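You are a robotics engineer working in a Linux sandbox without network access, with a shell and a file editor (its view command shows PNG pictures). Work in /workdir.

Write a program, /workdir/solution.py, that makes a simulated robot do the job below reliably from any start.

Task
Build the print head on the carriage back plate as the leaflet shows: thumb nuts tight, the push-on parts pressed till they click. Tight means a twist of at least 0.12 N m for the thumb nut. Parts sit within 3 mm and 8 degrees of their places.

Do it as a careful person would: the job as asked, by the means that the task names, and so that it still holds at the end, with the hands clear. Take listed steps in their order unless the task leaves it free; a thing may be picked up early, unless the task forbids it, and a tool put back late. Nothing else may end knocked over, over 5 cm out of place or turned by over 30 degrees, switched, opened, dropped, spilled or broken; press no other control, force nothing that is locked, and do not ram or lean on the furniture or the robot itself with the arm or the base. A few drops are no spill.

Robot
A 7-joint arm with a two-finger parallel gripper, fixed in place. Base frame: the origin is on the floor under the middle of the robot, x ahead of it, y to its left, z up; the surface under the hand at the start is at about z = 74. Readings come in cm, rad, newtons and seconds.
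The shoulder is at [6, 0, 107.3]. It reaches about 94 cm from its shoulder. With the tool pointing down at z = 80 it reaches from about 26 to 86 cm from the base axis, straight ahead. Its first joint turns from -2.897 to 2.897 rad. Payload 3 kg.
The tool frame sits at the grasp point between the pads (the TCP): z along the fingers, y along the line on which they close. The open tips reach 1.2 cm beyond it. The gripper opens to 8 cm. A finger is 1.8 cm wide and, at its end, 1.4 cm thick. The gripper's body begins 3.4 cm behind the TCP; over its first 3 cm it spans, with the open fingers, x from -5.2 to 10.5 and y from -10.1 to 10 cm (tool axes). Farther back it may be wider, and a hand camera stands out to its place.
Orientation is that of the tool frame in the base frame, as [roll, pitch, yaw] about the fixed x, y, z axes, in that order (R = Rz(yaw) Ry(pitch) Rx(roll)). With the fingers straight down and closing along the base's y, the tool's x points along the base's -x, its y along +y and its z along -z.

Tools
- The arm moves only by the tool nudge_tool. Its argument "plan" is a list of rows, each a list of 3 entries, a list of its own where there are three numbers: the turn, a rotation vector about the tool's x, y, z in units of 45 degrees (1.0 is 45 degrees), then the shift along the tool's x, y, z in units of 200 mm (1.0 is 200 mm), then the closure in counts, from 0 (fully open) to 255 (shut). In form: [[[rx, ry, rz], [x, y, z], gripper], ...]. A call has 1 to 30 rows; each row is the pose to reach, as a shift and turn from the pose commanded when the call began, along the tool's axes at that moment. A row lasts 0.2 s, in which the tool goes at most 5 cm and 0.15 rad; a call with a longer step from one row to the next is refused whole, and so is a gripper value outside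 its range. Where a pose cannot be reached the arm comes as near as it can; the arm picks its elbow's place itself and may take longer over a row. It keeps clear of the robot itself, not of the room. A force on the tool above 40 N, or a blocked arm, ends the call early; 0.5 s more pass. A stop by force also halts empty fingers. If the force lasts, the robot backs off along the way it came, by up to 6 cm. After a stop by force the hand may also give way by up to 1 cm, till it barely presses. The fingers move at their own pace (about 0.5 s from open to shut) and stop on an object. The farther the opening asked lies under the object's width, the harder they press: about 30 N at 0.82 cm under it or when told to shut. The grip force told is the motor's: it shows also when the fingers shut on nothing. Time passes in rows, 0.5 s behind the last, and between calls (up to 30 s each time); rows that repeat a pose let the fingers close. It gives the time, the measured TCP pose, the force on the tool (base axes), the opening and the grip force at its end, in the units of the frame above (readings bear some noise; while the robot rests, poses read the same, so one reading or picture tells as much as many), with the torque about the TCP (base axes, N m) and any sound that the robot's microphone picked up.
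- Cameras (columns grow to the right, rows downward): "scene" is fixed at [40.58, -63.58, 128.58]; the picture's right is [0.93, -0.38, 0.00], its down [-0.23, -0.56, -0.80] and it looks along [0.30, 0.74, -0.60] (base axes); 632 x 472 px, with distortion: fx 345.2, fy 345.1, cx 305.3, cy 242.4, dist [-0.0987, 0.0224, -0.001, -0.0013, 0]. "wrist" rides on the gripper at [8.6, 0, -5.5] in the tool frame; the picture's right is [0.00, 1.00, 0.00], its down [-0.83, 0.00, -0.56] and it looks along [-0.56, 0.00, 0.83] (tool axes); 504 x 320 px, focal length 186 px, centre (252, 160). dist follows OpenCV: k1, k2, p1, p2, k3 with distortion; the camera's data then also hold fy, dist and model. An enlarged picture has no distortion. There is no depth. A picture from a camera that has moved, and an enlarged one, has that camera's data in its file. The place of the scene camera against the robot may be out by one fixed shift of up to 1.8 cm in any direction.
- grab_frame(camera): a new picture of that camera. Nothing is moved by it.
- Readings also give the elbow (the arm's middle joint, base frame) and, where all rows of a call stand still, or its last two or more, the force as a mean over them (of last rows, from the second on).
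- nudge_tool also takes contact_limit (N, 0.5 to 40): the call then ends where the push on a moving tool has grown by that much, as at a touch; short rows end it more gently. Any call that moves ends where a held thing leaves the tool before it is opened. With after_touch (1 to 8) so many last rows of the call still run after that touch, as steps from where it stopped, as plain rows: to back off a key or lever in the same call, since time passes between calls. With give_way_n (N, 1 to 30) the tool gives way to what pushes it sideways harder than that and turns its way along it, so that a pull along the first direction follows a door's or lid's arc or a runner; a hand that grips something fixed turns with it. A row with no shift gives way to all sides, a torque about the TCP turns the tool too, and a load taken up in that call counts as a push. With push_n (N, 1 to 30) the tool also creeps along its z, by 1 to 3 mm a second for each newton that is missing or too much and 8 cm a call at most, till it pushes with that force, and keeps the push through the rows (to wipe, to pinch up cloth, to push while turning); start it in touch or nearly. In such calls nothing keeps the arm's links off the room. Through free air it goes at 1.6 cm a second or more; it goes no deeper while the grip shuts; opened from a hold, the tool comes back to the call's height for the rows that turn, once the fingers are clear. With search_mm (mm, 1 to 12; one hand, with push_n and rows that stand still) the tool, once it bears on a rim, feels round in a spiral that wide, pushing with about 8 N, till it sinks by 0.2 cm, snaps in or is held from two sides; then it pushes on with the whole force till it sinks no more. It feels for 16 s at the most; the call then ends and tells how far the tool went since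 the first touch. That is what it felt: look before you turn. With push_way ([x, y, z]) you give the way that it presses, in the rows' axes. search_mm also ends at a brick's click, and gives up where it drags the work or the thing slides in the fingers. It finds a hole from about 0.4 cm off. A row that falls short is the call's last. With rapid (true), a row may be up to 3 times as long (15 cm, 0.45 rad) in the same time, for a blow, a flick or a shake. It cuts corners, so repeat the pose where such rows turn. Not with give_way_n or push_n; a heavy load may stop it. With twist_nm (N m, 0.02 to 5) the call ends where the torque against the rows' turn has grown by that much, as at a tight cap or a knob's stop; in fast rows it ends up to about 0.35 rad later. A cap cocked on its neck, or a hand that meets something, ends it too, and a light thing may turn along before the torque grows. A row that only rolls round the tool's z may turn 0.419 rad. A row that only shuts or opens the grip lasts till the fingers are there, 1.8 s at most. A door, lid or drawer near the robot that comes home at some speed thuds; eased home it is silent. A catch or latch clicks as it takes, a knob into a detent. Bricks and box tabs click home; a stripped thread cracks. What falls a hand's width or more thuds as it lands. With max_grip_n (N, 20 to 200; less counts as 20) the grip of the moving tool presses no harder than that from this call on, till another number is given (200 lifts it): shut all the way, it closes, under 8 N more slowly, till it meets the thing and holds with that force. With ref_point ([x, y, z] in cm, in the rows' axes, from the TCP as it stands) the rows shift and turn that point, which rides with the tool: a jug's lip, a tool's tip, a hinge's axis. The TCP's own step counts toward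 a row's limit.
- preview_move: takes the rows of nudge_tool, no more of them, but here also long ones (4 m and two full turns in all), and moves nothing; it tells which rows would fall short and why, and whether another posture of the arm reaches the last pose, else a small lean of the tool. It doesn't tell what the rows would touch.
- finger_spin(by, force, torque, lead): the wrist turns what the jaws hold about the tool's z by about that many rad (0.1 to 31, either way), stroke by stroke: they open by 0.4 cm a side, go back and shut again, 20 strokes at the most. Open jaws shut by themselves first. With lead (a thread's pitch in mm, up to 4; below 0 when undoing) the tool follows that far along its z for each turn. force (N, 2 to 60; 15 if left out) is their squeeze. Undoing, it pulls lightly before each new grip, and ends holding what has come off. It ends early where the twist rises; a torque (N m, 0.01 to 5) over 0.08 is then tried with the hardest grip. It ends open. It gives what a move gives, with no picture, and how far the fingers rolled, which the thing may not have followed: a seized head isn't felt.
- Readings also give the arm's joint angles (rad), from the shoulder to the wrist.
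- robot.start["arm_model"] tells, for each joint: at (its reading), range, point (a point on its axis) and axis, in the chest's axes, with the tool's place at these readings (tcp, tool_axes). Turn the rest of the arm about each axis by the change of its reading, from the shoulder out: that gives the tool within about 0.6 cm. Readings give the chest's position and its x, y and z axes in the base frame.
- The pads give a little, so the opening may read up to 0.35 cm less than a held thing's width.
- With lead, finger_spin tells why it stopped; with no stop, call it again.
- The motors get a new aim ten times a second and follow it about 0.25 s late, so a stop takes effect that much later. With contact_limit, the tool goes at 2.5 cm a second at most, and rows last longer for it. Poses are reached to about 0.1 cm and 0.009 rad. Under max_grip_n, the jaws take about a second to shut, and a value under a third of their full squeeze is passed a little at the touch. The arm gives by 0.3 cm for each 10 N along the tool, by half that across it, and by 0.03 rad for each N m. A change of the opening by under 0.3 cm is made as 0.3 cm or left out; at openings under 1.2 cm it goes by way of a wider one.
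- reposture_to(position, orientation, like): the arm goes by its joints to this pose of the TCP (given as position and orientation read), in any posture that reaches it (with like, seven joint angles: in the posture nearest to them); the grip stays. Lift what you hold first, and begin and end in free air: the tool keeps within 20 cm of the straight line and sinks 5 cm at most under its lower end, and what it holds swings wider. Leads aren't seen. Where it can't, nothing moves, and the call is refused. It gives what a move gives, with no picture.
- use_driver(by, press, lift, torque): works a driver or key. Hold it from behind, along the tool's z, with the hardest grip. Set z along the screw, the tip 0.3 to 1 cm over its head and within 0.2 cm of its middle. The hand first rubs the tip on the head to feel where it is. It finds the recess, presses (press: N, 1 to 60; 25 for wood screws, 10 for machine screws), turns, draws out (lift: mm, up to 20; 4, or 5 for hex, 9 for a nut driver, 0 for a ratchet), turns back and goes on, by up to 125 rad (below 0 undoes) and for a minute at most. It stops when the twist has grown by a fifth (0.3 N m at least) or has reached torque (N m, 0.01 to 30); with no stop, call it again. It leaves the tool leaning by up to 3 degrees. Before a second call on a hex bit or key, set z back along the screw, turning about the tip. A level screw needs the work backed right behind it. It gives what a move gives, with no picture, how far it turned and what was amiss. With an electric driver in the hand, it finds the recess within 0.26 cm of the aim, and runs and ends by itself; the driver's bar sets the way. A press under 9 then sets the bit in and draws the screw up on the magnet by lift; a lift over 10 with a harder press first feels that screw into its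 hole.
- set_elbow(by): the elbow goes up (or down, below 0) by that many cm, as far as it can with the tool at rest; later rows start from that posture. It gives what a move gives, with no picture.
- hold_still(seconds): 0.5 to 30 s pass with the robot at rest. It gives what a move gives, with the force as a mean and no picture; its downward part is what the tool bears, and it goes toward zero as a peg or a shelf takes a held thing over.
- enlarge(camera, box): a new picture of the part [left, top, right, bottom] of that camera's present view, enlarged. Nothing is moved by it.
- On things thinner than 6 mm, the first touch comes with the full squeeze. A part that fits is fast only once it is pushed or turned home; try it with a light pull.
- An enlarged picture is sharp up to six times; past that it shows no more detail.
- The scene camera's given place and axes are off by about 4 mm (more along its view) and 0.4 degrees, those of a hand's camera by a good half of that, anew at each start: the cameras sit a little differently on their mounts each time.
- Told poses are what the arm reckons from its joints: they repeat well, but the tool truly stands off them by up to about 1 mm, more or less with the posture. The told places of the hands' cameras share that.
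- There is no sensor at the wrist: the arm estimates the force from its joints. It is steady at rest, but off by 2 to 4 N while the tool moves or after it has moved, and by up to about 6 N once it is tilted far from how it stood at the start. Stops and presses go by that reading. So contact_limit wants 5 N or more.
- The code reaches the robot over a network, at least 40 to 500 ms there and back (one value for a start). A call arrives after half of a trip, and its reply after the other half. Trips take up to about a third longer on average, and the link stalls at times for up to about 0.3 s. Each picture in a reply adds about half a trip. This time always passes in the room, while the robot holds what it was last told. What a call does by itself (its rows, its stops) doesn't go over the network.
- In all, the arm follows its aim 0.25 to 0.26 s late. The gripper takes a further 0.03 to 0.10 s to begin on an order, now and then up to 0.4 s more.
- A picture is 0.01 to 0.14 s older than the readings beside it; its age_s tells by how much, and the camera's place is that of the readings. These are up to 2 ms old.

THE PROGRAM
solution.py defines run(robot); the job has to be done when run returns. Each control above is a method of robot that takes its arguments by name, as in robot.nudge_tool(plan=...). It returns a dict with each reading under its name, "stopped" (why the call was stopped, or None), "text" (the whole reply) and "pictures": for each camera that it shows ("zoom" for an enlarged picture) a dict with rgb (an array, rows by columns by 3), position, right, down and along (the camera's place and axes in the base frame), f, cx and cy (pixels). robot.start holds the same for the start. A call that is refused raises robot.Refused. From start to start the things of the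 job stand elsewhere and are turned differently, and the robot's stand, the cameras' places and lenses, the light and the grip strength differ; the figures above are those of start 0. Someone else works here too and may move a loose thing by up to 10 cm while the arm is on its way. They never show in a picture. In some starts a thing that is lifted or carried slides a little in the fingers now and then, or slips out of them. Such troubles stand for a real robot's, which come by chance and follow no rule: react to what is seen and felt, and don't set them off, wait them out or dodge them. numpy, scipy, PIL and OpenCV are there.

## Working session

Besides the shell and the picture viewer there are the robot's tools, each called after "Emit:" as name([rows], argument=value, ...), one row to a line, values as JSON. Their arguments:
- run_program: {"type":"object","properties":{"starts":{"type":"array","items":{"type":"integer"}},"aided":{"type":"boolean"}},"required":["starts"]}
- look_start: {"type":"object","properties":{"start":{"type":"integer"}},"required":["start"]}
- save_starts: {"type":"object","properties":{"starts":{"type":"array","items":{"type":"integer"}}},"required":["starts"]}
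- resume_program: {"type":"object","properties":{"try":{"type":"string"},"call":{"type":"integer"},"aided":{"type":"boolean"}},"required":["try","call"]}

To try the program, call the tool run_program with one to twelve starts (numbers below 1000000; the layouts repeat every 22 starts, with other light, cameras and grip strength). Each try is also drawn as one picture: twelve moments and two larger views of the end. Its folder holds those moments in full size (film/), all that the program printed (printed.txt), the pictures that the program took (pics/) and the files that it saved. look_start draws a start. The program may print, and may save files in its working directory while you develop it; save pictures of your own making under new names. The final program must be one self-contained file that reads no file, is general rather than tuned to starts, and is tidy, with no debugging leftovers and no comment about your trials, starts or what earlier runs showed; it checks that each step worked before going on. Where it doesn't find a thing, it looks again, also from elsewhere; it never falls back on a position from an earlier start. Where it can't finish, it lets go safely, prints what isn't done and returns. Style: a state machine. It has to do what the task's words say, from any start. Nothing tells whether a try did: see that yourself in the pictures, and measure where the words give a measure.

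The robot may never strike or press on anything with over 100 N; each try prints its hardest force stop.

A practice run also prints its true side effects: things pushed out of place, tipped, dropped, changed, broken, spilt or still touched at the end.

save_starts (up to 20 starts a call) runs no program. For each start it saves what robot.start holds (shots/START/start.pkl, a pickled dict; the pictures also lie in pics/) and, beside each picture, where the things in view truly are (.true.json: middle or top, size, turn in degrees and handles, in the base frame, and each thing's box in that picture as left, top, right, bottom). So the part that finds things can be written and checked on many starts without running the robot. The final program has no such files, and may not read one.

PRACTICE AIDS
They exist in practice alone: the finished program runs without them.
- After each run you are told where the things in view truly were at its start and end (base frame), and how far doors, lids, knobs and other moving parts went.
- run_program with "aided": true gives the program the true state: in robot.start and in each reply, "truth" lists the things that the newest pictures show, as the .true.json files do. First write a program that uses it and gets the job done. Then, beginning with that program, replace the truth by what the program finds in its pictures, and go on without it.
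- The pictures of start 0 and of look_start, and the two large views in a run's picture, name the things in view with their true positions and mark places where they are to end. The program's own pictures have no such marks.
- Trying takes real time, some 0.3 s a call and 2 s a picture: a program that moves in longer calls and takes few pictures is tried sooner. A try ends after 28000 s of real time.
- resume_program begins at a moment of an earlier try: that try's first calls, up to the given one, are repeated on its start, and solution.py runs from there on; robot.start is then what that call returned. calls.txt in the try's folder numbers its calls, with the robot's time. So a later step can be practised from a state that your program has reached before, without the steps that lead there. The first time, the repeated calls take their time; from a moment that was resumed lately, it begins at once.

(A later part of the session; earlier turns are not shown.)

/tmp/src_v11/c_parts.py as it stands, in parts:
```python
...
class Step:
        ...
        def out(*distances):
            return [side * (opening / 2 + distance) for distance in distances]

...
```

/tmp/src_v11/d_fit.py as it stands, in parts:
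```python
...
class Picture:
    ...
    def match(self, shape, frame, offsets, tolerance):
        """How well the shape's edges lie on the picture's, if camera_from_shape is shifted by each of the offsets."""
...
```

Emit:
run_program(starts=[226,227,228,229,230,231,232,233,234,235,236,238])

```text
start 226: the program ran to its end; ended at 1649 s after 658 calls; force stops 0; side effects: none; picture: runs/044_start226/film.png
truly, at the start (base frame, cm): wheel spacer middle [44.2, 66.7, 74.5], turned -124.0 degrees; carriage wheel middle [26.6, 53.0, 74.5], turned 20.0 degrees; wheel spacer middle [28.1, 63.2, 74.5], turned -32.0 degrees; carriage wheel middle [24.5, 69.9, 74.5], turned -103.0 degrees; wheel spacer middle [53.5, 64.0, 74.5], turned 97.0 degrees; carriage wheel middle [42.1, 78.1, 74.5], turned 55.0 degrees; wheel spacer middle [30.8, 44.4, 74.5], turned -126.0 degrees; carriage wheel middle [29.3, 48.9, 74.5], turned -143.0 degrees; carriage front plate middle [52.7, 42.1, 75.4], turned -45.0 degrees; hot end middle [65.2, 59.8, 75.1], turned -125.0 degrees; hot end fan middle [41.1, 34.2, 74.5], turned -42.0 degrees; thumb nut middle [36.0, 70.2, 74.6], turned -2.0 degrees; thumb nut middle [45.2, 74.2, 74.6], turned 154.0 degrees; thumb nut middle [36.0, 48.8, 74.6], turned -130.0 degrees; thumb nut middle [52.7, 68.7, 74.6], turned 30.0 degrees; hot end clamp middle [56.5, 50.6, 74.5], turned -41.0 degrees
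truly, at the end (base frame, cm): carriage front plate middle [41.8, 58.1, 78.4], turned -45.0 degrees; hot end middle [42.3, 58.5, 79.2], turned -45.0 degrees; hot end fan middle [42.2, 58.4, 81.5], turned -45.0 degrees; thumb nut middle [47.5, 57.2, 78.8], turned 133.0 degrees; thumb nut middle [36.0, 60.2, 78.8], turned 4.0 degrees; thumb nut middle [41.0, 63.7, 78.8], turned -90.0 degrees; thumb nut middle [44.0, 52.3, 78.8], turned -104.0 degrees; hot end clamp middle [44.1, 60.4, 79.4], turned 135.0 degrees; fan shroud middle [42.2, 58.4, 80.4], turned 135.0 degrees; fan guard middle [42.2, 58.4, 82.4], turned 135.0 degrees; yellow air duct middle [37.9, 57.3, 79.2], turned -45.0 degrees; green air duct middle [41.0, 54.2, 79.2], turned -45.0 degrees; carriage back plate middle [42.1, 58.4, 76.7], turned -45.0 degrees; print head leaflet middle [60.6, 84.5, 87.3], turned -45.0 degrees
The print head is built.
done 20 real 7849 cpu 658

start 227: the program ran to its end; ended at 2088 s after 1034 calls; force stops 0; side effects: none; picture: runs/044_start227/film.png
truly, at the start (base frame, cm): wheel spacer middle [32.1, 66.5, 74.5], turned -127.0 degrees; carriage wheel middle [34.1, 37.3, 74.5], turned 62.0 degrees; wheel spacer middle [51.8, 53.2, 74.5], turned 115.0 degrees; carriage wheel middle [27.1, 51.9, 74.5], turned -177.0 degrees; wheel spacer middle [24.2, 59.0, 74.5], turned -17.0 degrees; carriage wheel middle [28.2, 61.6, 74.5], turned -105.0 degrees; wheel spacer middle [32.3, 49.2, 74.5], turned 72.0 degrees; carriage wheel middle [37.0, 43.4, 74.5], turned -160.0 degrees; carriage front plate middle [51.0, 32.7, 75.4], turned -97.0 degrees; hot end middle [28.8, 35.4, 75.1], turned -137.0 degrees; hot end fan middle [30.2, 75.4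, 74.5], turned 55.0 degrees; thumb nut middle [47.2, 45.5, 74.6], turned -78.0 degrees; thumb nut middle [33.7, 71.0, 74.6], turned -104.0 degrees; thumb nut middle [30.8, 40.7, 74.6], turned -83.0 degrees; thumb nut middle [44.0, 64.0, 74.6], turned -94.0 degrees; hot end clamp middle [70.5, 49.5, 74.5], turned -80.0 degrees
truly, at the end (base frame, cm): carriage wheel middle [34.1, 37.3, 74.5], turned 62.0 degrees; carriage wheel middle [37.0, 43.4, 74.5], turned -160.0 degrees; carriage front plate middle [51.0, 32.7, 75.4], turned -97.0 degrees; hot end middle [28.8, 35.4, 75.1], turned -137.0 degrees; hot end fan middle [30.2, 75.4, 74.5], turned 55.0 degrees; thumb nut middle [33.7, 71.0, 74.6], turned -104.0 degrees; thumb nut middle [30.8, 40.7, 74.6], turned -83.0 degrees; hot end clamp middle [70.5, 49.5, 74.5], turned -80.0 degrees; fan shroud middle [57.2, 50.2, 76.3], turned -24.0 degrees; fan guard middle [39.4, 68.9, 74.4], turned -40.0 degrees; yellow air duct middle [61.7, 42.3, 75.1], turned -30.0 degrees; green air duct middle [74.5, 44.4, 75.1], turned -154.0 degrees; print head leaflet middle [57.9, 79.1, 87.3], turned -44.0 degrees
Stopping: the spacer could not be fitted
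Not fitted: spacer, wheel, wheel, wheel, wheel, front plate, thumb nut, thumb nut, thumb nut, thumb nut, hot end, clamp, yellow duct, green duct, shroud, fan, guard
done 3 real 7367 cpu 982

start 228: the program ran to its end; ended at 1668 s after 589 calls; force stops 0; side effects: none; picture: runs/044_start228/film.png
truly, at the start (base frame, cm): wheel spacer middle [60.8, 30.0, 74.5], turned 39.0 degrees; carriage wheel middle [48.8, 31.3, 74.5], turned 77.0 degrees; wheel spacer middle [56.7, 0.0, 74.5], turned -84.0 degrees; carriage wheel middle [65.2, 31.9, 74.5], turned 179.0 degrees; wheel spacer middle [61.6, 35.9, 74.5], turned -79.0 degrees; carriage wheel middle [64.7, 26.2, 74.5], turned 64.0 degrees; wheel spacer middle [52.4, 8.7, 74.5], turned 156.0 degrees; carriage wheel middle [69.4, 17.6, 74.5], turned -113.0 degrees; carriage front plate middle [58.0, -9.1, 75.4], turned -90.0 degrees; hot end middle [70.8, 6.2, 75.1], turned -51.0 degrees; hot end fan middle [76.1, 16.1, 74.5], turned 68.0 degrees; thumb nut middle [42.3, 26.5, 74.6], turned 16.0 degrees; thumb nut middle [35.4, 23.8, 74.6], turned 7.0 degrees; thumb nut middle [70.6, 24.6, 74.6], turned 72.0 degrees; thumb nut middle [44.6, 14.9, 74.6], turned -132.0 degrees; hot end clamp middle [78.5, 5.8, 74.5], turned 118.0 degrees
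truly, at the end (base frame, cm): carriage wheel middle [58.0, 5.9, 76.5], turned -64.0 degrees; carriage front plate middle [60.6, 11.5, 78.4], turned -90.0 degrees; hot end middle [61.2, 11.5, 79.2], turned -91.0 degrees; hot end fan middle [76.1, 16.1, 74.5], turned 68.0 degrees; thumb nut middle [64.0, 6.9, 78.8], turned -14.0 degrees; thumb nut middle [58.0, 5.9, 78.8], turned -21.0 degrees; thumb nut middle [58.1, 17.1, 78.8], turned 57.0 degrees; thumb nut middle [64.0, 16.1, 78.8], turned -133.0 degrees; hot end clamp middle [63.9, 11.5, 79.4], turned -90.0 degrees; fan shroud middle [68.9, -18.6, 76.3], turned 89.0 degrees; fan guard middle [39.2, -0.3, 74.4], turned 51.0 degrees; yellow air duct middle [57.3, 13.7, 79.2], turned -90.0 degrees; green air duct middle [59.3, 8.1, 78.9], turned -1.0 degrees; carriage back plate middle [61.0, 11.5, 76.7], turned -90.0 degrees; print head leaflet middle [91.9, 11.5, 87.3], turned -90.0 degrees; fan cover middle [61.5, -27.5, 76.9], turned -180.0 degrees
Stopping: the green duct could not be fitted
Not fitted: green duct, shroud, fan, guard
done 16 real 7875 cpu 736

start 229: the program ran to its end; ended at 1514 s after 597 calls; force stops 0; side effects: none; picture: runs/044_start229/film.png
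truly, at the start (base frame, cm): carriage wheel middle [14.9, 64.3, 74.5], turned -125.0 degrees; carriage wheel middle [4.3, 48.6, 74.5], turned 23.0 degrees; wheel spacer middle [45.8, 68.9, 74.5], turned 128.0 degrees; carriage wheel middle [37.5, 49.0, 74.5], turned 139.0 degrees; carriage wheel middle [36.4, 72.9, 74.5], turned 60.0 degrees; carriage front plate middle [42.4, 40.9, 75.4], turned 42.0 degrees; hot end middle [20.4, 50.1, 75.1], turned 30.0 degrees; hot end fan middle [24.8, 83.5, 74.5], turned -87.0 degrees; thumb nut middle [14.8, 74.0, 74.6], turned 30.0 degrees; thumb nut middle [11.1, 77.5, 74.6], turned -108.0 degrees; thumb nut middle [40.9, 75.2, 74.6], turned -96.0 degrees; thumb nut middle [40.9, 68.3, 74.6], turned -25.0 degrees; hot end clamp middle [46.5, 61.3, 74.5], turned -101.0 degrees; fan shroud middle [61.0, 52.2, 76.3], turned 163.0 degrees; fan guard middle [31.5, 79.1, 74.4], turned -70.0 degrees; yellow air duct middle [42.7, 55.9, 75.1], turned 160.0 degrees
truly, at the end (base frame, cm): carriage front plate middle [27.6, 65.2, 78.4], turned -45.0 degrees; hot end middle [28.1, 65.6, 79.2], turned -45.0 degrees; hot end fan middle [27.9, 65.6, 81.5], turned 135.0 degrees; thumb nut middle [26.8, 70.9, 78.8], turned 45.0 degrees; thumb nut middle [33.3, 64.4, 78.8], turned -138.0 degrees; thumb nut middle [29.8, 59.4, 78.8], turned 84.0 degrees; thumb nut middle [21.9, 67.3, 78.8], turned 35.0 degrees; hot end clamp middle [29.9, 67.5, 79.4], turned -45.0 degrees; fan shroud middle [27.9, 65.5, 80.4], turned 135.0 degrees; fan guard middle [27.9, 65.5, 82.4], turned -135.0 degrees; yellow air duct middle [23.7, 64.4, 79.2], turned -45.0 degrees; green air duct middle [26.8, 61.3, 79.2], turned -45.0 degrees; carriage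 back plate middle [27.9, 65.5, 76.7], turned -45.0 degrees; print head leaflet middle [49.0, 86.5, 87.3], turned -46.0 degrees; fan cover middle [55.9, 38.2, 76.9], turned -135.0 degrees
The print head is built.
done 20 real 7764 cpu 631

start 230: the program ran to its end; ended at 1146 s after 536 calls; force stops 0; side effects: none; picture: runs/044_start230/film.png
truly, at the start (base frame, cm): wheel spacer middle [3.4, 78.8, 74.5], turned 150.0 degrees; carriage wheel middle [6.7, 44.0, 74.5], turned 21.0 degrees; wheel spacer middle [-7.0, 60.8, 74.5], turned 29.0 degrees; carriage wheel middle [-10.5, 41.9, 74.5], turned 52.0 degrees; carriage wheel middle [7.6, 51.4, 74.5], turned -8.0 degrees; carriage wheel middle [-5.0, 76.0, 74.5], turned -171.0 degrees; carriage front plate middle [29.1, 57.3, 75.4], turned -1.0 degrees; hot end middle [30.1, 78.8, 75.1], turned -79.0 degrees; hot end fan middle [16.7, 52.3, 74.5], turned 71.0 degrees; thumb nut middle [-8.5, 53.3, 74.6], turned 5.0 degrees; thumb nut middle [18.1, 78.5, 74.6], turned 174.0 degrees; thumb nut middle [-8.0, 65.5, 74.6], turned -166.0 degrees; thumb nut middle [2.8, 39.2, 74.6], turned 67.0 degrees; hot end clamp middle [13.4, 71.9, 74.5], turned 173.0 degrees; fan shroud middle [34.3, 66.3, 76.3], turned -97.0 degrees; fan guard middle [-2.5, 70.2, 74.4], turned 122.0 degrees
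truly, at the end (base frame, cm): carriage wheel middle [-10.5, 41.9, 74.5], turned 52.0 degrees; carriage wheel middle [-5.0, 76.0, 74.5], turned -171.0 degrees; carriage front plate middle [29.1, 57.3, 75.4], turned -1.0 degrees; hot end middle [30.1, 78.8, 75.1], turned -79.0 degrees; thumb nut middle [18.1, 78.5, 74.6], turned 174.0 degrees; thumb nut middle [-8.0, 65.5, 74.6], turned -166.0 degrees; hot end clamp middle [13.4, 71.9, 74.5], turned 173.0 degrees; fan shroud middle [34.3, 66.3, 76.3], turned -97.0 degrees; fan guard middle [-2.5, 70.2, 74.4], turned 122.0 degrees; yellow air duct middle [41.4, 63.3, 75.1], turned 131.0 degrees; green air duct middle [20.8, 71.8, 75.1], turned -141.0 degrees; print head leaflet middle [8.5, 91.9, 87.3], turned 0.0 degrees; carriage back plate middle [8.5, 61.0, 76.7], turned 0.0 degrees
Stopping: the spacer could not be fitted
Not fitted: spacer, wheel, wheel, wheel, wheel, front plate, thumb nut, thumb nut, thumb nut, thumb nut, hot end, clamp, yellow duct, green duct, shroud, fan, guard
done 3 real 6810 cpu 867

start 231: the program ran to its end; ended at 1578 s after 659 calls; force stops 0; side effects: none; picture: runs/044_start231/film.png
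truly, at the start (base frame, cm): wheel spacer middle [56.5, 60.8, 74.5], turned 125.0 degrees; carriage wheel middle [62.1, 45.7, 74.5], turned 43.0 degrees; wheel spacer middle [39.4, 57.1, 74.5], turned 77.0 degrees; carriage wheel middle [34.6, 31.5, 74.5], turned -15.0 degrees; wheel spacer middle [46.2, 33.4, 74.5], turned -67.0 degrees; carriage wheel middle [24.1, 49.4, 74.5], turned 172.0 degrees; wheel spacer middle [53.2, 52.4, 74.5], turned -141.0 degrees; carriage wheel middle [51.1, 57.3, 74.5], turned -5.0 degrees; carriage front plate middle [59.8, 27.9, 75.4], turned -45.0 degrees; hot end middle [44.3, 25.2, 75.1], turned -145.0 degrees; hot end fan middle [43.0, 74.1, 74.5], turned -99.0 degrees; thumb nut middle [66.0, 42.4, 74.6], turned -109.0 degrees; thumb nut middle [40.7, 63.3, 74.6], turned 147.0 degrees; thumb nut middle [35.1, 42.3, 74.6], turned -90.0 degrees; thumb nut middle [29.1, 43.7, 74.6], turned -109.0 degrees; hot end clamp middle [58.2, 51.7, 74.5], turned -120.0 degrees
truly, at the end (base frame, cm): carriage wheel middle [43.1, 46.1, 76.5], turned -8.0 degrees; carriage front plate middle [48.8, 43.9, 78.4], turned -45.0 degrees; hot end middle [49.3, 44.4, 79.2], turned -46.0 degrees; hot end fan middle [49.2, 44.3, 81.5], turned -45.0 degrees; thumb nut middle [54.5, 43.1, 78.8], turned -79.0 degrees; thumb nut middle [51.0, 38.2, 78.8], turned 167.0 degrees; thumb nut middle [43.1, 46.1, 78.8], turned -15.0 degrees; thumb nut middle [48.0, 49.6, 78.8], turned -124.0 degrees; hot end clamp middle [51.2, 46.2, 79.4], turned -45.0 degrees; fan shroud middle [49.2, 44.3, 80.4], turned 135.0 degrees; fan guard middle [49.2, 44.3, 82.4], turned -45.0 degrees; yellow air duct middle [45.0, 43.1, 79.2], turned -45.0 degrees;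 green air duct middle [48.0, 40.1, 79.2], turned -45.0 degrees; carriage back plate middle [49.2, 44.2, 76.7], turned -45.0 degrees; print head leaflet middle [71.0, 66.0, 87.3], turned -45.0 degrees; fan cover middle [77.1, 17.0, 76.9], turned -135.0 degrees
The print head is built.
done 20 real 7618 cpu 603

start 232: the program ran to its end; ended at 1668 s after 623 calls; force stops 0; side effects: none; picture: runs/044_start232/film.png
truly, at the start (base frame, cm): carriage wheel middle [76.7, 14.5, 74.5], turned 125.0 degrees; carriage wheel middle [44.9, 24.8, 74.5], turned 133.0 degrees; carriage wheel middle [50.4, 17.6, 74.5], turned 155.0 degrees; wheel spacer middle [51.4, -4.4, 74.5], turned -101.0 degrees; carriage wheel middle [57.6, 30.7, 74.5], turned -134.0 degrees; carriage front plate middle [61.9, -9.9, 75.4], turned -85.0 degrees; hot end middle [74.2, 33.4, 75.1], turned -165.0 degrees; hot end fan middle [41.4, -4.7, 74.5], turned 132.0 degrees; thumb nut middle [72.7, 5.9, 74.6], turned -151.0 degrees; thumb nut middle [72.2, 17.6, 74.6], turned -153.0 degrees; thumb nut middle [44.6, 6.6, 74.6], turned -66.0 degrees; thumb nut middle [52.7, 5.4, 74.6], turned 97.0 degrees; hot end clamp middle [72.9, -4.0, 74.5], turned 4.0 degrees; fan shroud middle [76.6, -12.4, 76.3], turned 129.0 degrees; fan guard middle [61.8, 25.4, 74.4], turned 90.0 degrees; yellow air duct middle [76.4, 1.2, 75.1], turned 93.0 degrees
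truly, at the end (base frame, cm): carriage front plate middle [60.6, 11.4, 78.4], turned -90.0 degrees; hot end middle [61.3, 11.4, 79.2], turned -89.0 degrees; hot end fan middle [61.1, 11.4, 81.5], turned 90.0 degrees; thumb nut middle [58.1, 5.9, 78.8], turned -121.0 degrees; thumb nut middle [64.1, 6.9, 78.8], turned -168.0 degrees; thumb nut middle [64.1, 16.1, 78.8], turned -67.0 degrees; thumb nut middle [58.1, 17.1, 78.8], turned 127.0 degrees; hot end clamp middle [63.9, 11.4, 79.4], turned 90.0 degrees; fan shroud middle [61.1, 11.4, 80.4], turned 90.0 degrees; fan guard middle [61.1, 11.4, 82.4], turned 0.0 degrees; yellow air duct middle [57.3, 13.6, 79.2], turned -90.0 degrees; green air duct middle [57.3, 9.3, 79.2], turned -90.0 degrees; carriage back plate middle [61.1, 11.5, 76.7], turned -90.0 degrees; print head leaflet middle [91.9, 11.5, 87.3], turned -90.0 degrees; fan cover middle [61.5, -27.5, 76.9], turned -180.0 degrees
The print head is built.
done 20 real 7954 cpu 705

start 233: the program ran to its end; ended at 1670 s after 641 calls; force stops 0; side effects: none; picture: runs/044_start233/film.png
truly, at the start (base frame, cm): wheel spacer middle [72.3, 20.9, 74.5], turned -174.0 degrees; carriage wheel middle [62.6, 36.5, 74.5], turned 14.0 degrees; wheel spacer middle [47.3, 22.8, 74.5], turned 167.0 degrees; carriage wheel middle [56.9, 31.6, 74.5], turned -28.0 degrees; wheel spacer middle [77.4, 5.3, 74.5], turned -145.0 degrees; carriage wheel middle [71.7, 12.0, 74.5], turned -140.0 degrees; wheel spacer middle [46.9, 2.5, 74.5], turned -180.0 degrees; carriage wheel middle [51.5, 31.2, 74.5], turned 51.0 degrees; carriage front plate middle [38.6, 6.1, 75.4], turned -88.0 degrees; hot end middle [50.2, -14.4, 75.1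], turned -70.0 degrees; hot end fan middle [60.9, 1.8, 74.5], turned -106.0 degrees; thumb nut middle [51.0, 19.4, 74.6], turned 18.0 degrees; thumb nut middle [53.1, 4.1, 74.6], turned -75.0 degrees; thumb nut middle [73.6, 17.2, 74.6], turned -3.0 degrees; thumb nut middle [77.4, 9.9, 74.6], turned -13.0 degrees; hot end clamp middle [42.6, 24.8, 74.5], turned -76.0 degrees
truly, at the end (base frame, cm): carriage wheel middle [58.1, 22.2, 76.5], turned 59.0 degrees; carriage front plate middle [60.6, 16.6, 78.4], turned -90.0 degrees; hot end middle [61.3, 16.5, 79.2], turned -90.0 degrees; hot end fan middle [61.1, 16.5, 81.5], turned -90.0 degrees; thumb nut middle [64.1, 12.0, 78.8], turned 63.0 degrees; thumb nut middle [64.1, 21.2, 78.8], turned -59.0 degrees; thumb nut middle [58.1, 11.0, 78.8], turned -93.0 degrees; thumb nut middle [58.1, 22.2, 78.8], turned 47.0 degrees; hot end clamp middle [63.9, 16.6, 79.4], turned 90.0 degrees; fan shroud middle [61.1, 16.6, 80.4], turned 90.0 degrees; fan guard middle [61.1, 16.6, 82.4], turned 90.0 degrees; yellow air duct middle [57.3, 18.8, 79.2], turned -90.0 degrees; green air duct middle [57.3, 14.4, 79.2], turned -90.0 degrees; carriage back plate middle [61.1, 16.6, 76.7], turned -90.0 degrees; print head leaflet middle [91.9, 16.5, 87.3], turned -90.0 degrees; fan cover middle [61.5, -22.5, 76.9], turned -180.0 degrees
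The print head is built.
done 20 real 7863 cpu 671

start 234: the simulator could not run this start; take another

start 235: the program ran to its end; ended at 1485 s after 612 calls; force stops 0; side effects: none; picture: runs/044_start235/film.png
truly, at the start (base frame, cm): wheel spacer middle [56.0, 43.5, 74.5], turned 173.0 degrees; carriage wheel middle [50.4, 34.1, 74.5], turned 65.0 degrees; carriage wheel middle [58.0, 47.5, 74.5], turned -68.0 degrees; carriage wheel middle [47.6, 23.2, 74.5], turned 176.0 degrees; wheel spacer middle [42.9, 15.2, 74.5], turned -161.0 degrees; carriage wheel middle [75.2, 47.7, 74.5], turned 123.0 degrees; carriage front plate middle [57.2, 8.3, 75.4], turned -92.0 degrees; hot end middle [69.2, 12.8, 75.1], turned -86.0 degrees; hot end fan middle [75.5, 26.8, 74.5], turned -174.0 degrees; thumb nut middle [72.4, 21.2, 74.6], turned -67.0 degrees; thumb nut middle [61.8, 41.6, 74.6], turned -78.0 degrees; thumb nut middle [73.3, 41.9, 74.6], turned 106.0 degrees; thumb nut middle [76.2, 35.0, 74.6], turned 129.0 degrees; hot end clamp middle [76.3, 3.8, 74.5], turned -130.0 degrees; fan shroud middle [68.2, -1.7, 76.3], turned -135.0 degrees; fan guard middle [39.7, 35.2, 74.4], turned -134.0 degrees
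truly, at the end (base frame, cm): carriage wheel middle [58.0, 32.1, 76.5], turned 99.0 degrees; carriage front plate middle [60.6, 26.5, 78.4], turned -90.0 degrees; hot end middle [61.3, 26.5, 79.2], turned -91.0 degrees; hot end fan middle [61.1, 26.4, 81.5], turned 90.0 degrees; thumb nut middle [64.0, 31.1, 78.8], turned -6.0 degrees; thumb nut middle [58.1, 20.9, 78.8], turned -79.0 degrees; thumb nut middle [64.1, 21.9, 78.8], turned 91.0 degrees; thumb nut middle [58.0, 32.1, 78.8], turned 144.0 degrees; hot end clamp middle [63.9, 26.5, 79.4], turned -90.0 degrees; fan shroud middle [61.1, 26.5, 80.4], turned -90.0 degrees; fan guard middle [61.1, 26.5, 82.4], turned 180.0 degrees; yellow air duct middle [57.3, 28.7, 79.2], turned -91.0 degrees; green air duct middle [57.3, 24.3, 79.2], turned -90.0 degrees; carriage back plate middle [61.0, 26.5, 76.7], turned -90.0 degrees; print head leaflet middle [92.1, 25.9, 87.3], turned -89.0 degrees; fan cover middle [61.5, -12.5, 76.9], turned -180.0 degrees
The print head is built.
done 20 real 7552 cpu 614

start 236: the program ran to its end; ended at 1556 s after 808 calls; force stops 0; side effects: none; picture: runs/044_start236/film.png
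truly, at the start (base frame, cm): wheel spacer middle [45.0, 15.1, 74.5], turned 95.0 degrees; carriage wheel middle [44.3, 30.3, 74.5], turned 153.0 degrees; carriage wheel middle [49.8, 27.9, 74.5], turned -1.0 degrees; carriage wheel middle [44.2, 20.2, 74.5], turned 143.0 degrees; wheel spacer middle [60.0, 4.7, 74.5], turned 94.0 degrees; carriage wheel middle [69.8, 23.8, 74.5], turned 173.0 degrees; carriage front plate middle [44.8, 2.0, 75.4], turned 92.0 degrees; hot end middle [60.9, -8.0, 75.1], turned -44.0 degrees; hot end fan middle [71.1, 3.7, 74.5], turned -57.0 degrees; thumb nut middle [62.0, 31.2, 74.6], turned 58.0 degrees; thumb nut middle [72.5, 11.4, 74.6], turned 78.0 degrees; thumb nut middle [77.4, 32.6, 74.6], turned -19.0 degrees; thumb nut middle [47.4, 37.4, 74.6], turned 85.0 degrees; hot end clamp middle [69.0, -15.2, 74.5], turned 173.0 degrees; fan shroud middle [70.3, -3.7, 76.3], turned -62.0 degrees; fan guard middle [69.4, 29.2, 74.4], turned 5.0 degrees
truly, at the end (base frame, cm): carriage wheel middle [44.3, 30.3, 74.5], turned 153.0 degrees; carriage wheel middle [49.8, 27.9, 74.5], turned -1.0 degrees; carriage wheel middle [44.2, 20.2, 74.5], turned 143.0 degrees; carriage wheel middle [69.8, 23.8, 74.5], turned 173.0 degrees; carriage front plate middle [44.8, 2.0, 75.4], turned 92.0 degrees; hot end middle [60.9, -8.0, 75.1], turned -44.0 degrees; hot end fan middle [71.1, 3.7, 74.5], turned -57.0 degrees; thumb nut middle [62.0, 31.2, 74.6], turned 58.0 degrees; thumb nut middle [72.5, 11.4, 74.6], turned 78.0 degrees; thumb nut middle [77.4, 32.6, 74.6], turned -19.0 degrees; thumb nut middle [47.4, 37.4, 74.6], turned 85.0 degrees; hot end clamp middle [69.0, -15.2, 74.5], turned 173.0 degrees; fan shroud middle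 [70.3, -3.7, 76.3], turned -62.0 degrees; fan guard middle [69.4, 29.2, 74.4], turned 5.0 degrees; yellow air duct middle [76.7, -1.3, 75.1], turned -87.0 degrees; green air duct middle [44.3, -15.7, 75.1], turned 137.0 degrees
Stopping: the spacer could not be fitted
Not fitted: spacer, wheel, wheel, wheel, wheel, front plate, thumb nut, thumb nut, thumb nut, thumb nut, hot end, clamp, yellow duct, green duct, shroud, fan, guard
done 3 real 7093 cpu 936

start 238: the program ran to its end; ended at 1958 s after 837 calls; force stops 0; side effects: none; picture: runs/044_start238/film.png
truly, at the start (base frame, cm): wheel spacer middle [78.0, 32.3, 74.5], turned 104.0 degrees; carriage wheel middle [51.6, 37.6, 74.5], turned -11.0 degrees; wheel spacer middle [52.2, 32.5, 74.5], turned 88.0 degrees; carriage wheel middle [73.7, 44.1, 74.5], turned -3.0 degrees; wheel spacer middle [76.5, 23.7, 74.5], turned -53.0 degrees; carriage wheel middle [51.9, 25.6, 74.5], turned -114.0 degrees; wheel spacer middle [48.9, 44.0, 74.5], turned 153.0 degrees; carriage wheel middle [44.3, 25.0, 74.5], turned 70.0 degrees; carriage front plate middle [45.5, 12.3, 75.4], turned 45.0 degrees; hot end middle [67.8, 6.8, 75.1], turned 132.0 degrees; hot end fan middle [73.2, 30.5, 74.5], turned -92.0 degrees; thumb nut middle [72.7, 20.9, 74.6], turned 97.0 degrees; thumb nut middle [65.7, 16.2, 74.6], turned 128.0 degrees; thumb nut middle [67.5, 45.4, 74.6], turned -164.0 degrees; thumb nut middle [58.3, 45.4, 74.6], turned 140.0 degrees; hot end clamp middle [70.4, 51.4, 74.5], turned 84.0 degrees
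truly, at the end (base frame, cm): carriage front plate middle [60.6, 31.5, 78.4], turned -90.0 degrees; hot end middle [61.2, 31.4, 79.2], turned -90.0 degrees; hot end fan middle [61.1, 31.4, 81.5], turned 180.0 degrees; thumb nut middle [58.0, 37.1, 78.8], turned 83.0 degrees; thumb nut middle [58.0, 25.9, 78.8], turned 159.0 degrees; thumb nut middle [64.0, 26.9, 78.8], turned 167.0 degrees; thumb nut middle [64.0, 36.1, 78.8], turned 155.0 degrees; hot end clamp middle [63.9, 31.5, 79.4], turned -90.0 degrees; fan shroud middle [61.1, 31.5, 80.4], turned 90.0 degrees; fan guard middle [61.1, 31.5, 82.4], turned 180.0 degrees; yellow air duct middle [57.3, 33.7, 79.2], turned -90.0 degrees; green air duct middle [57.3, 29.3, 79.2], turned -90.0 degrees; carriage back plate middle [61.0, 31.5, 76.7], turned -90.0 degrees; print head leaflet middle [92.0, 33.4, 87.3], turned -89.0 degrees; fan cover middle [61.5, -7.5, 76.9], turned -180.0 degrees
The print head is built.
done 20 real 8192 cpu 749
```

```bash
cd /workdir; free -m; ps aux --sort=-rss | head -5 | cut -c1-150; python3 - <<'EOF'
import glob,re
for f in sorted(glob.glob('runs/044*/log.txt')):
    prev=(0,0); out=[]
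    for l in open(f):
        m=re.match(r'-- call (\d+) real (\d+)',l)
        if m:
            c,r=int(m[1]),int(m[2])
            if r-prev[1]>400: out.append(f'{prev[0]}-{c}: {prev[1]}-{r}')
            prev=(c,r)
    print(f[5:-8],out)
EOF
```

```text
               total        used        free      shared  buff/cache   available
Mem:            3984         393        2839          13        1009        3590
Swap:              0           0           0
USER       PID %CPU %MEM    VSZ   RSS TTY      STAT START   TIME COMMAND
root         1  0.5  0.3  66572 14784 ?        S<Ll Dec25   5:58 /process_api --firecracker-init --addr 0.0.0.0:2024 --max-ws-buffer-size 32768 --bloc
agent    13331  0.0  0.1   7112  4236 ?        R    03:13   0:00 ps aux --sort=-rss
agent    13326  0.0  0.0   6256  3504 ?        S    03:13   0:00 bash /dev/fd/3
044_start226 ['84-99: 1005-1811', '112-125: 2156-2560', '125-138: 2560-3055', '138-152: 3055-3811', '152-166: 3811-5517', '166-180: 5517-6348']
044_start227 ['62-81: 349-1275', '81-117: 1275-2346', '117-151: 2346-3827', '151-171: 3827-6385']
044_start228 ['0-32: 0-719', '32-46: 719-1136', '46-60: 1136-1567', '60-74: 1567-2146', '74-88: 2146-2766', '88-102: 2766-3342', '102-116: 3342-4470', '116-130: 4470-6333']
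044_start229 ['102-116: 869-1409', '116-130: 1409-1977', '130-144: 1977-2499', '144-157: 2499-2983', '157-170: 2983-3632', '170-186: 3632-4989', '186-237: 4989-6593']
044_start230 ['82-114: 86-2678', '114-127: 2678-3129', '127-140: 3129-4007', '140-158: 4007-6403']
044_start231 ['138-152: 947-1466', '152-166: 1466-2010', '166-182: 2010-2823', '182-236: 2823-5198', '236-252: 5198-6403']
044_start232 ['75-99: 620-1380', '99-113: 1380-1981', '113-127: 1981-2493', '127-141: 2493-3074', '141-155: 3074-3804', '155-183: 3804-6409']
044_start233 ['0-33: 0-601', '75-91: 1612-2485', '91-105: 2485-3228', '105-119: 3228-4243', '119-133: 4243-5600', '133-147: 5600-6343']
044_start234 []
044_start235 ['149-162: 1217-1693', '162-178: 1693-2468', '178-194: 2468-3685', '194-242: 3685-6403']
044_start236 ['70-102: 544-3691', '102-123: 3691-5562', '123-135: 5562-6384']
044_start238 ['59-85: 519-2947', '98-111: 3279-4315', '111-121: 4315-5628', '121-132: 5628-6347']
```

```bash
cd /workdir && for s in 227 230 236; do echo == $s; grep -n -E "LOST|examine|likely|lies otherwise|back off|gone|approach|set down" runs/044_start$s/log.txt | cut -c1-190 | awk 'NR<=34'; done
```

```text
== 227
17:40 approach spacer [32.25 49.04 74.50] seat [.00 .00 1.00] 0.79 0.00 0 1.40
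28:64 approach spacer [51.83 53.05 74.50] seat [.00 .00 1.00] 5.76 0.00 0 1.40
39:108 approach spacer [24.38 58.79 74.50] seat [.00 .00 1.00] 3.40 0.00 0 1.40
44:132 LOST spacer [32.46 56.51 81.34] rel [-5.60 -2.55 7.35] from [24.29 58.90 75.42]  row 13: the held thing left the tool
51:200 gone spacer [32.37 66.22 74.50] 0.43
54:200 approach spacer [32.17 66.40 74.50] seat [-.00 .00 1.00] 4.45 0.00 0 1.00
77:369 approach spacer [32.55 56.55 76.47] seat [-.01 -.01 1.00] 2.09 0.00 0 0.60
100:539 approach spacer [32.56 56.53 76.54] seat [-.01 -.00 1.00] 2.36 0.00 0 0.60
105:650 likely spacer [32.20 56.10 75.20 33.10 56.10 77.30 31.90 55.20 79.40]
106:692 examine spacer [32.16 56.13 75.20] 0.61 0.86 [31.73 57.04 75.53] [-.03 .03 1.00] 75.01 #53 #54 #55
107:705 examine spacer [33.06 56.13 77.30] 0.76 0.89 [32.54 56.63 76.37] [-.07 -.01 1.00] 75.83 #56 #57 #58
109:705 approach spacer [32.54 56.63 76.37] shift [-.07 -.01 1.00] 2.36 0.00 0 0.60
114:721 set down [18.22 58.35 75.42] True True 1.88 -0.11 [1.20 -1.50 2.40] [-.00 .01 1.00]
116:723 approach spacer [18.17 58.38 74.50] seat [-.00 .00 1.00] 2.09 0.00 0 1.40
139:767 approach spacer [32.58 56.57 76.46] seat [-.02 -.01 1.00] 2.36 0.00 0 0.60
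167:818 approach spacer [32.54 56.56 76.44] seat [-.02 -.01 1.00] 2.09 0.00 0 0.60
190:861 approach spacer [32.60 56.45 76.48] seat [-.01 -.01 1.00] 1.83 0.00 0 0.60
208:894 likely spacer []
213:904 likely spacer [54.70 54.00 78.80 57.10 52.20 74.30 55.90 53.10 76.40 58.30 51.60 79.40 57.10 52.50 81.20]
214:915 examine spacer [54.73 53.98 78.80] 0.28 0.05 [53.84 52.99 79.27] [-.81 -.29 .51] 78.52 #109 #110 #111
215:928 examine spacer [57.13 52.18 74.30] 0.00 0.06 [57.14 52.04 74.81] [.89 -.46 .09] 74.18 #112 #113 #114
216:942 examine spacer [55.93 53.08 76.40] 0.60 0.08 [55.49 52.36 75.79] [-.34 .84 .43] 75.05 #115 #116 #117
221:954 likely spacer [68.90 67.80 83.30 56.00 53.10 76.40 56.90 52.50 74.60 55.10 53.70 77.90 57.20 52.50 81.20]
222:960 examine spacer [68.86 67.78 83.30] 0.63 0.67 [69.29 69.72 82.03] [.99 .01 .14] 81.37 #121 #122 #123
223:972 examine spacer [55.06 53.68 77.90] 0.18 0.05 [54.14 52.85 78.62] [-.85 -.33 .41] 77.88 #124 #125 #126
224:985 examine spacer [57.16 52.48 81.20] 0.27 0.07 [57.66 51.23 80.12] [.34 -.84 .42] 79.38 #127 #128 #129
229:997 likely spacer [48.00 73.30 77.90 57.00 66.40 75.20 49.80 72.70 76.40 33.90 72.70 78.20 41.10 81.40 76.40]
230:1002 examine spacer [47.95 73.35 77.90] 0.75 0.74 [49.04 72.87 75.92] [-.69 .34 .64] 75.17 #133 #134 #135
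232:1002 approach spacer [49.04 72.87 75.92] shift [-.69 .34 .64] 0.80 -0.28 0 1.40
237:1015 likely spacer [56.70 66.50 75.50 61.80 62.30 74.60 58.80 62.00 78.50 60.00 62.00 77.00 58.20 63.80 77.00]
238:1022 examine spacer [56.74 66.47 75.50] 0.83 0.99 [57.37 66.73 74.70] [-.65 .33 .69] 73.95 #140 #141 #142
244:1032 likely spacer [55.50 53.40 77.30 56.70 52.50 74.90 54.30 54.30 79.70 59.10 51.00 78.50 58.20 51.60 79.70]
245:1042 examine spacer [55.47 53.43 77.30] 0.74 0.14 [55.77 52.29 75.18] [.88 -.20 .43] 74.44 #146 #147 #148
246:1056 examine spacer [56.67 52.53 74.90] 0.88 0.07 [56.22 52.32 74.59] [-.13 .98 .17] 73.92 #149 #150 #151
== 230
13:50 gone clamp [12.95 71.82 74.47] 0.35
18:53 approach spacer [-6.89 60.66 74.50] seat [-.00 .00 1.00] 2.36 0.00 0 1.40
22:65 LOST spacer [3.96 63.97 81.34] rel [-4.56 3.52 7.32] from [-6.92 60.84 75.42]  injected drop
27:72 gone clamp [11.80 71.58 76.24] 0.26
30:72 approach spacer [22.26 67.09 74.50] seat [-.00 .00 1.00] 2.36 0.00 0 1.00
41:92 approach spacer [18.71 45.47 74.50] seat [.00 .00 1.00] 2.09 0.00 0 1.40
52:108 approach spacer [-3.34 62.01 74.50] seat [-.00 .00 1.00] 0.26 0.00 0 1.40
57:122 LOST spacer [1.82 58.86 81.07] rel [-6.71 -1.59 7.04] from [-3.36 62.12 75.42]  row 14: the held thing left the tool
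61:159 likely spacer [.50 59.10 74.60 1.40 59.10 77.30 1.40 57.90 79.70 15.50 50.70 75.80 11.00 71.40 74.60]
62:189 examine spacer [.52 59.06 74.60] 0.50 0.99 [.32 59.26 73.88] [.70 -.71 .03] 73.27 #31 #32 #33
63:237 examine spacer [1.42 59.06 77.30] 0.47 0.77 [1.51 59.18 76.35] [-.05 -.88 .47] 75.60 #34 #35 #36
64:292 examine spacer [1.42 57.86 79.70] 0.30 0.86 [1.49 58.76 76.69] [-.22 -.89 .40] 75.96 #37 #38 #39
66:292 approach spacer [3.39 78.69 74.50] shift [-.00 .00 1.00] 1.83 0.14 0 1.40
71:365 set down [-19.47 54.46 75.50] False True 1.81 -0.01 [1.10 1.50 4.50] [-.00 -.00 1.00]
73:368 approach spacer [-19.46 54.45 74.50] seat [-.00 -.00 1.00] 2.88 0.00 0 1.40
87:549 likely spacer [.60 59.60 74.90 2.10 58.10 78.50]
88:599 examine spacer [2.13 58.06 78.50] 0.38 0.82 [1.57 58.90 76.48] [.88 -.06 .47] 75.73 #50 #51 #52
89:612 examine spacer [.63 59.56 74.90] 0.48 0.99 [.39 60.35 73.95] [-.29 .94 .17] 73.29 #53 #54 #55
94:625 likely spacer [6.40 82.60 74.90 2.20 59.20 75.20 .70 58.30 74.60 -4.40 82.60 74.30 .70 84.10 77.90]
95:632 examine spacer [6.35 82.60 74.90] 0.64 0.67 [6.84 83.01 75.41] [-.58 .44 .69] 74.66 #59 #60 #61
97:632 approach spacer [6.84 83.01 75.41] shift [-.58 .44 .69] 1.57 -0.38 0 -0.10
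102:644 likely spacer [16.30 82.00 75.80 21.70 82.30 75.20 21.40 86.20 82.40 19.00 83.80 77.90 21.70 85.00 80.00]
103:650 examine spacer [16.34 82.01 75.80] 0.77 1.00 [16.89 82.18 75.25] [-.70 .20 .68] 74.50 #66 #67 #68
105:650 approach spacer [16.89 82.18 75.25] shift [-.70 .20 .68] 1.57 -0.49 0 0.40
110:662 likely spacer [32.70 79.40 75.80 31.20 89.30 84.80 31.50 77.90 78.20 31.80 66.80 78.80 6.90 82.10 75.80]
111:668 examine spacer [32.69 79.38 75.80] 0.71 0.85 [32.65 78.80 75.55] [-.27 .96 .07] 74.92 #73 #74 #75
112:675 examine spacer [31.19 89.28 84.80] 0.41 0.00 [30.51 89.75 84.47] [-.53 .17 .83] 83.74 #76 #77 #78
113:681 examine spacer [31.49 77.88 78.20] 0.58 0.86 [32.40 78.22 76.44] [-.02 .99 .16] 75.77 #79 #80 #81
118:694 likely spacer [.60 59.60 75.20]
119:706 examine spacer [.63 59.56 75.20] 0.48 0.94 [.32 60.05 73.90] [-.31 .95 .06] 73.28 #85 #86 #87
124:718 likely spacer [-17.90 82.50 74.60 1.00 84.60 77.00 3.40 85.80 80.60 2.20 84.30 82.40 3.70 81.60 76.70]
125:723 examine spacer [-17.94 82.48 74.60] 0.23 0.21 [-17.94 83.01 73.78] [.60 -.17 .78] 73.04 #91 #92 #93
126:730 examine spacer [.96 84.58 77.00] 0.82 0.43 [.36 84.62 77.06] [-.00 .79 .62] 76.31 #94 #95 #96
132:741 likely spacer [15.60 81.50 76.70 -15.60 91.40 84.80]
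== 236
15:46 approach spacer [59.95 4.63 74.50] seat [.00 .00 1.00] 1.31 0.00 0 1.40
26:70 approach spacer [78.96 7.83 74.50] seat [.00 -.00 1.00] 0.26 0.00 0 1.40
30:82 LOST spacer [70.05 10.51 80.69] rel [5.94 9.54 6.66] from [79.02 7.76 75.42]  injected drop
33:84 approach spacer [44.87 15.07 74.50] seat [.00 -.00 1.00] 1.05 0.00 0 1.40
44:146 approach spacer [77.04 26.80 74.50] seat [.00 -.00 1.00] 0.52 0.00 0 1.00
48:169 LOST spacer [57.94 22.12 81.36] rel [-5.67 -2.59 7.33] from [77.21 26.82 75.42]  injected drop
56:256 likely spacer [63.40 24.70 74.30 63.70 22.60 81.20]
57:304 examine spacer [63.37 24.66 74.30] 0.74 0.97 [63.13 24.70 73.77] [-.30 .91 .29] 73.07 #30 #31 #32
58:352 examine spacer [63.67 22.56 81.20] 0.61 0.87 [63.78 22.53 78.92] [.57 -.73 .37] 78.20 #33 #34 #35
60:352 approach spacer [78.31 7.72 74.50] seat [.00 .00 1.00] 0.26 0.00 0 1.40
78:581 likely spacer [62.60 20.60 75.80]
79:592 examine spacer [62.62 20.56 75.80] 0.31 0.50 [63.93 20.90 75.33] [.66 -.61 .43] 74.59 #46 #47 #48
84:606 likely spacer [63.20 24.30 74.90 82.40 22.20 75.80 63.50 23.10 76.10 82.70 42.90 74.30 81.80 40.80 77.00]
85:613 examine spacer [82.38 22.18 75.80] 0.67 0.97 [83.30 23.19 75.36] [-.67 .51 .54] 74.61 #52 #53 #54
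87:613 approach spacer [83.30 23.19 75.36] shift [-.67 .51 .54] -0.06 -0.38 0 -0.21
92:628 likely spacer [82.30 12.30 76.10 82.90 8.10 74.60 82.30 9.00 76.10 85.60 7.80 75.80 85.60 11.10 83.30]
93:635 examine spacer [82.30 12.29 76.10] 0.79 0.93 [83.20 12.02 74.23] [.36 .79 .49] 73.48 #59 #60 #61
94:641 examine spacer [82.90 8.09 74.60] 0.64 0.96 [83.33 8.52 74.05] [-.52 -.71 .47] 73.31 #62 #63 #64
95:648 examine spacer [82.30 8.99 76.10] 0.78 0.95 [83.31 9.00 74.03] [-.72 .51 .47] 73.29 #65 #66 #67
100:660 likely spacer []
105:670 likely spacer [96.10 -5.20 81.50 92.50 -3.40 84.80 98.50 -6.40 79.40 69.40 -6.10 77.90 69.10 -7.60 75.80]
106:676 examine spacer [96.14 -5.20 81.50] 0.46 0.00 [95.59 -5.71 80.77] [-.01 -.67 .75] 80.02 #74 #75 #76
107:683 examine spacer [92.54 -3.40 84.80] 0.51 0.24 [88.02 -4.03 87.42] [-.00 -.66 .75] 86.67 #77 #78 #79
108:690 examine spacer [98.54 -6.40 79.40] 0.27 0.00 [97.33 -6.97 78.17] [-.00 -.59 .81] 77.44 #80 #81 #82
113:702 likely spacer [84.00 27.80 78.20 86.10 24.80 80.60 97.20 46.10 82.40 95.40 45.20 83.60 98.70 46.70 81.50]
114:708 examine spacer [84.02 27.77 78.20] 0.80 0.38 [84.78 28.07 77.22] [-.56 .61 .56] 76.47 #86 #87 #88
120:719 likely spacer [82.60 43.00 74.30 89.20 43.90 84.20 82.30 12.70 76.70 90.10 41.80 84.20 91.90 43.60 82.70]
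121:725 examine spacer [82.58 42.97 74.30] 0.29 0.16 [83.12 43.06 73.66] [-.72 -.39 .57] 72.90 #92 #93 #94
122:732 examine spacer [89.18 43.87 84.20] 0.31 0.84 [86.73 43.11 86.42] [-.35 .56 .75] 85.68 #95 #96 #97
123:740 examine spacer [82.28 12.67 76.70] 0.51 0.91 [83.13 12.22 74.25] [-.70 .55 .46] 73.51 #98 #99 #100
128:753 likely spacer []
133:763 likely spacer [82.00 19.40 78.20 82.30 20.30 77.00 95.50 -5.20 82.10 98.50 -6.70 79.40 92.50 -3.40 84.80]
134:771 examine spacer [82.04 19.40 78.20] 0.49 1.00 [82.29 22.10 76.44] [-.34 -.85 .41] 75.70 #107 #108 #109
135:781 examine spacer [82.34 20.30 77.00] 0.44 0.70 [83.09 21.22 76.07] [-.02 -.86 .52] 75.32 #110 #111 #112
```

```bash
cd /workdir && sed -n 39,104p runs/044_start227/log.txt | cut -c1-210
```

```text
108 approach spacer [24.38 58.79 74.50] seat [.00 .00 1.00] 3.40 0.00 0 1.40
118 close look 0.84 [-.09 .11 -.00 .000 -.000 .000] #19
126 reached -0.02 53.94 [-.03 -.05 -.03 .003 .001 .000]  
127 gripped 1.05 30.30 [-.01 -.06 -.02 .003 .001 .000]
132 ! stopped in row 13: the held thing left the tool; the commanded pose is now the measured one
132 LOST spacer [32.46 56.51 81.34] rel [-5.60 -2.55 7.35] from [24.29 58.90 75.42]  row 13: the held thing left the tool
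135 base back plate 0.98 [64.00] [.05 .03 -.00 -.000 -.000 .000] #20
135 CHECK spacer 0.16 [69.00] [.10 .05 1.90 -.001 -.000 .000] #21
144 base back plate 0.86 [64.00] [-.01 .01 .00 .000 .000 -.001] #22
144 CHECK spacer 0.13 [84.00] [-.00 -.00 2.87 .000 -.000 -.000] #23
155 scan [32.49 56.56 75.49] [] [('spacer', [58.0, 67.0], 1.0)] #24
174 scan [30.37 52.03 75.49] [] [] #25
200 gone spacer [32.37 66.22 74.50] 0.43
200 scan [34.61 61.09 75.49] [('spacer', [32.2, 66.4, 74.5], 0.86)] [('spacer', [39.0, 86.0], 0.54)] #26
-- call 81 real 1275
200 approach spacer [32.17 66.40 74.50] seat [-.00 .00 1.00] 4.45 0.00 0 1.00
237 close look 0.83 [.02 -.01 -.00 -.000 -.000 .000] #27
254 reached -0.02 63.57 [.05 -.01 -.09 -.000 -.002 -.004]  
255 gripped 1.05 30.10 [.05 -.01 -.06 -.000 -.002 -.004]
266 held 1.00 [.01 -.01 .00 -.000 -.000 -.000] [.03 .02 .00] #28
266 base back plate 0.88 [77.00] [.01 .02 -.00 -.000 -.000 .003] #29
283 over [.03 -.02 -.04 -.003 -.003 .000]
289 lower 0.98 of 4.02 [-.01 .01 .98 .002 .002 -.001] [.50 -.50 4.10]  row 18: touch
294 base back plate 0.66 [64.00] [-.03 -.02 -.00 -.000 -.000 .000] #30
294 CHECK spacer 0.74 [72.00] [.02 -.10 1.07 .006 .014 .000] #31
311 push touch [.04 .13 .99 .002 .004 -.001]  row 14: touch
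318 push 14 [.04 .13 .95 .003 .004 -.001] [2.30 -.90 6.40]  
323 base back plate 0.66 [64.00] [.03 .02 -.00 -.000 -.000 .001] #32
323 CHECK spacer 0.71 [73.00] [.02 -.10 1.06 .005 .016 -.000] #33
339 push touch [.05 .14 1.01 -.005 -.002 -.000]  row 14: touch
347 push 14 [.06 .14 .95 .002 -.002 -.001] [-.40 .00 6.90]  
352 base back plate 0.69 [64.00] [.01 .05 -.00 -.000 -.000 -.000] #34
352 CHECK spacer 0.79 [72.00] [.02 -.10 1.06 .006 .017 .000] #35
359 push touch [.09 .05 .97 -.002 -.002 -.001]  row 14: touch
364 push 14 [.05 .08 .95 -.000 -.002 -.001] [-.10 -2.00 6.10]  
369 base back plate 0.64 [64.00] [.01 -.01 -.00 -.000 -.000 .000] #36
369 CHECK spacer 0.65 [72.00] [.02 -.05 .98 .004 .016 .000] #37
-- call 117 real 2346
369 approach spacer [32.55 56.55 76.47] seat [-.01 -.01 1.00] 2.09 0.00 0 0.60
384 close look 0.77 [.01 .02 .00 .000 .000 .000] #38
397 reached 0.01 54.45 [.00 .03 .06 .006 -.001 .001]  
398 gripped 1.12 30.50 [-.02 -.01 .06 .002 .005 .002]
401 held 1.00 [-.04 -.00 -.03 .000 -.041 .000] [.08 .05 .01] #39
401 base back plate 1.00 [48.00] [-.02 .02 .00 -.000 .000 -.000] #40
432 over [.02 .07 .09 -.000 -.001 -.000]
437 lower 0.99 of 4.02 [.07 -.00 .99 -.000 -.001 -.000] [.40 -1.40 3.70]  row 17: touch
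442 base back plate 0.83 [64.00] [.06 -.04 -.00 -.000 -.000 -.000] #41
442 CHECK spacer 0.88 [65.00] [.01 .05 .89 .011 .022 .000] #42
460 push touch [.03 .02 .97 -.004 .000 .001]  row 14: touch
464 push 14 [.04 .02 .94 -.002 .001 .001] [-.40 -2.60 6.00]  
467 base back plate 0.80 [64.00] [-.01 .04 -.00 -.000 -.000 .000] #43
467 CHECK spacer 0.66 [71.00] [.02 -.05 .97 .004 .018 -.000] #44
478 push touch [.03 .04 1.00 -.004 .000 .001]  row 14: touch
482 push 14 [.04 .02 .96 -.002 -.000 .001] [-.60 -1.60 5.70]  
484 base back plate 0.83 [64.00] [-.02 .01 -.00 .000 -.000 .000] #45
484 CHECK spacer 0.68 [73.00] [.05 -.10 1.05 .006 .007 .000] #46
523 push touch [.05 .03 .96 .002 -.001 .001]  row 14: touch
526 push 14 [.01 .02 .94 .005 -.002 -.001] [1.40 .10 5.30]  
539 base back plate 0.83 [64.00] [-.01 .01 -.00 -.000 -.000 -.000] #47
539 CHECK spacer 0.67 [73.00] [.05 -.10 1.05 .006 .008 -.000] #48
-- call 151 real 3827
539 approach spacer [32.56 56.53 76.54] seat [-.01 -.00 1.00] 2.36 0.00 0 0.60
574 close look 0.53 [.03 .08 .00 .000 .000 .000] #49
582 scan [32.56 56.53 76.54] [] [('spacer', [58.0, 67.0], 1.0)] #50
616 scan [30.44 52.00 76.54] [] [] #51
650 scan [34.69 61.05 76.54] [] [('spacer', [39.0, 86.0], 0.55)] #52
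```

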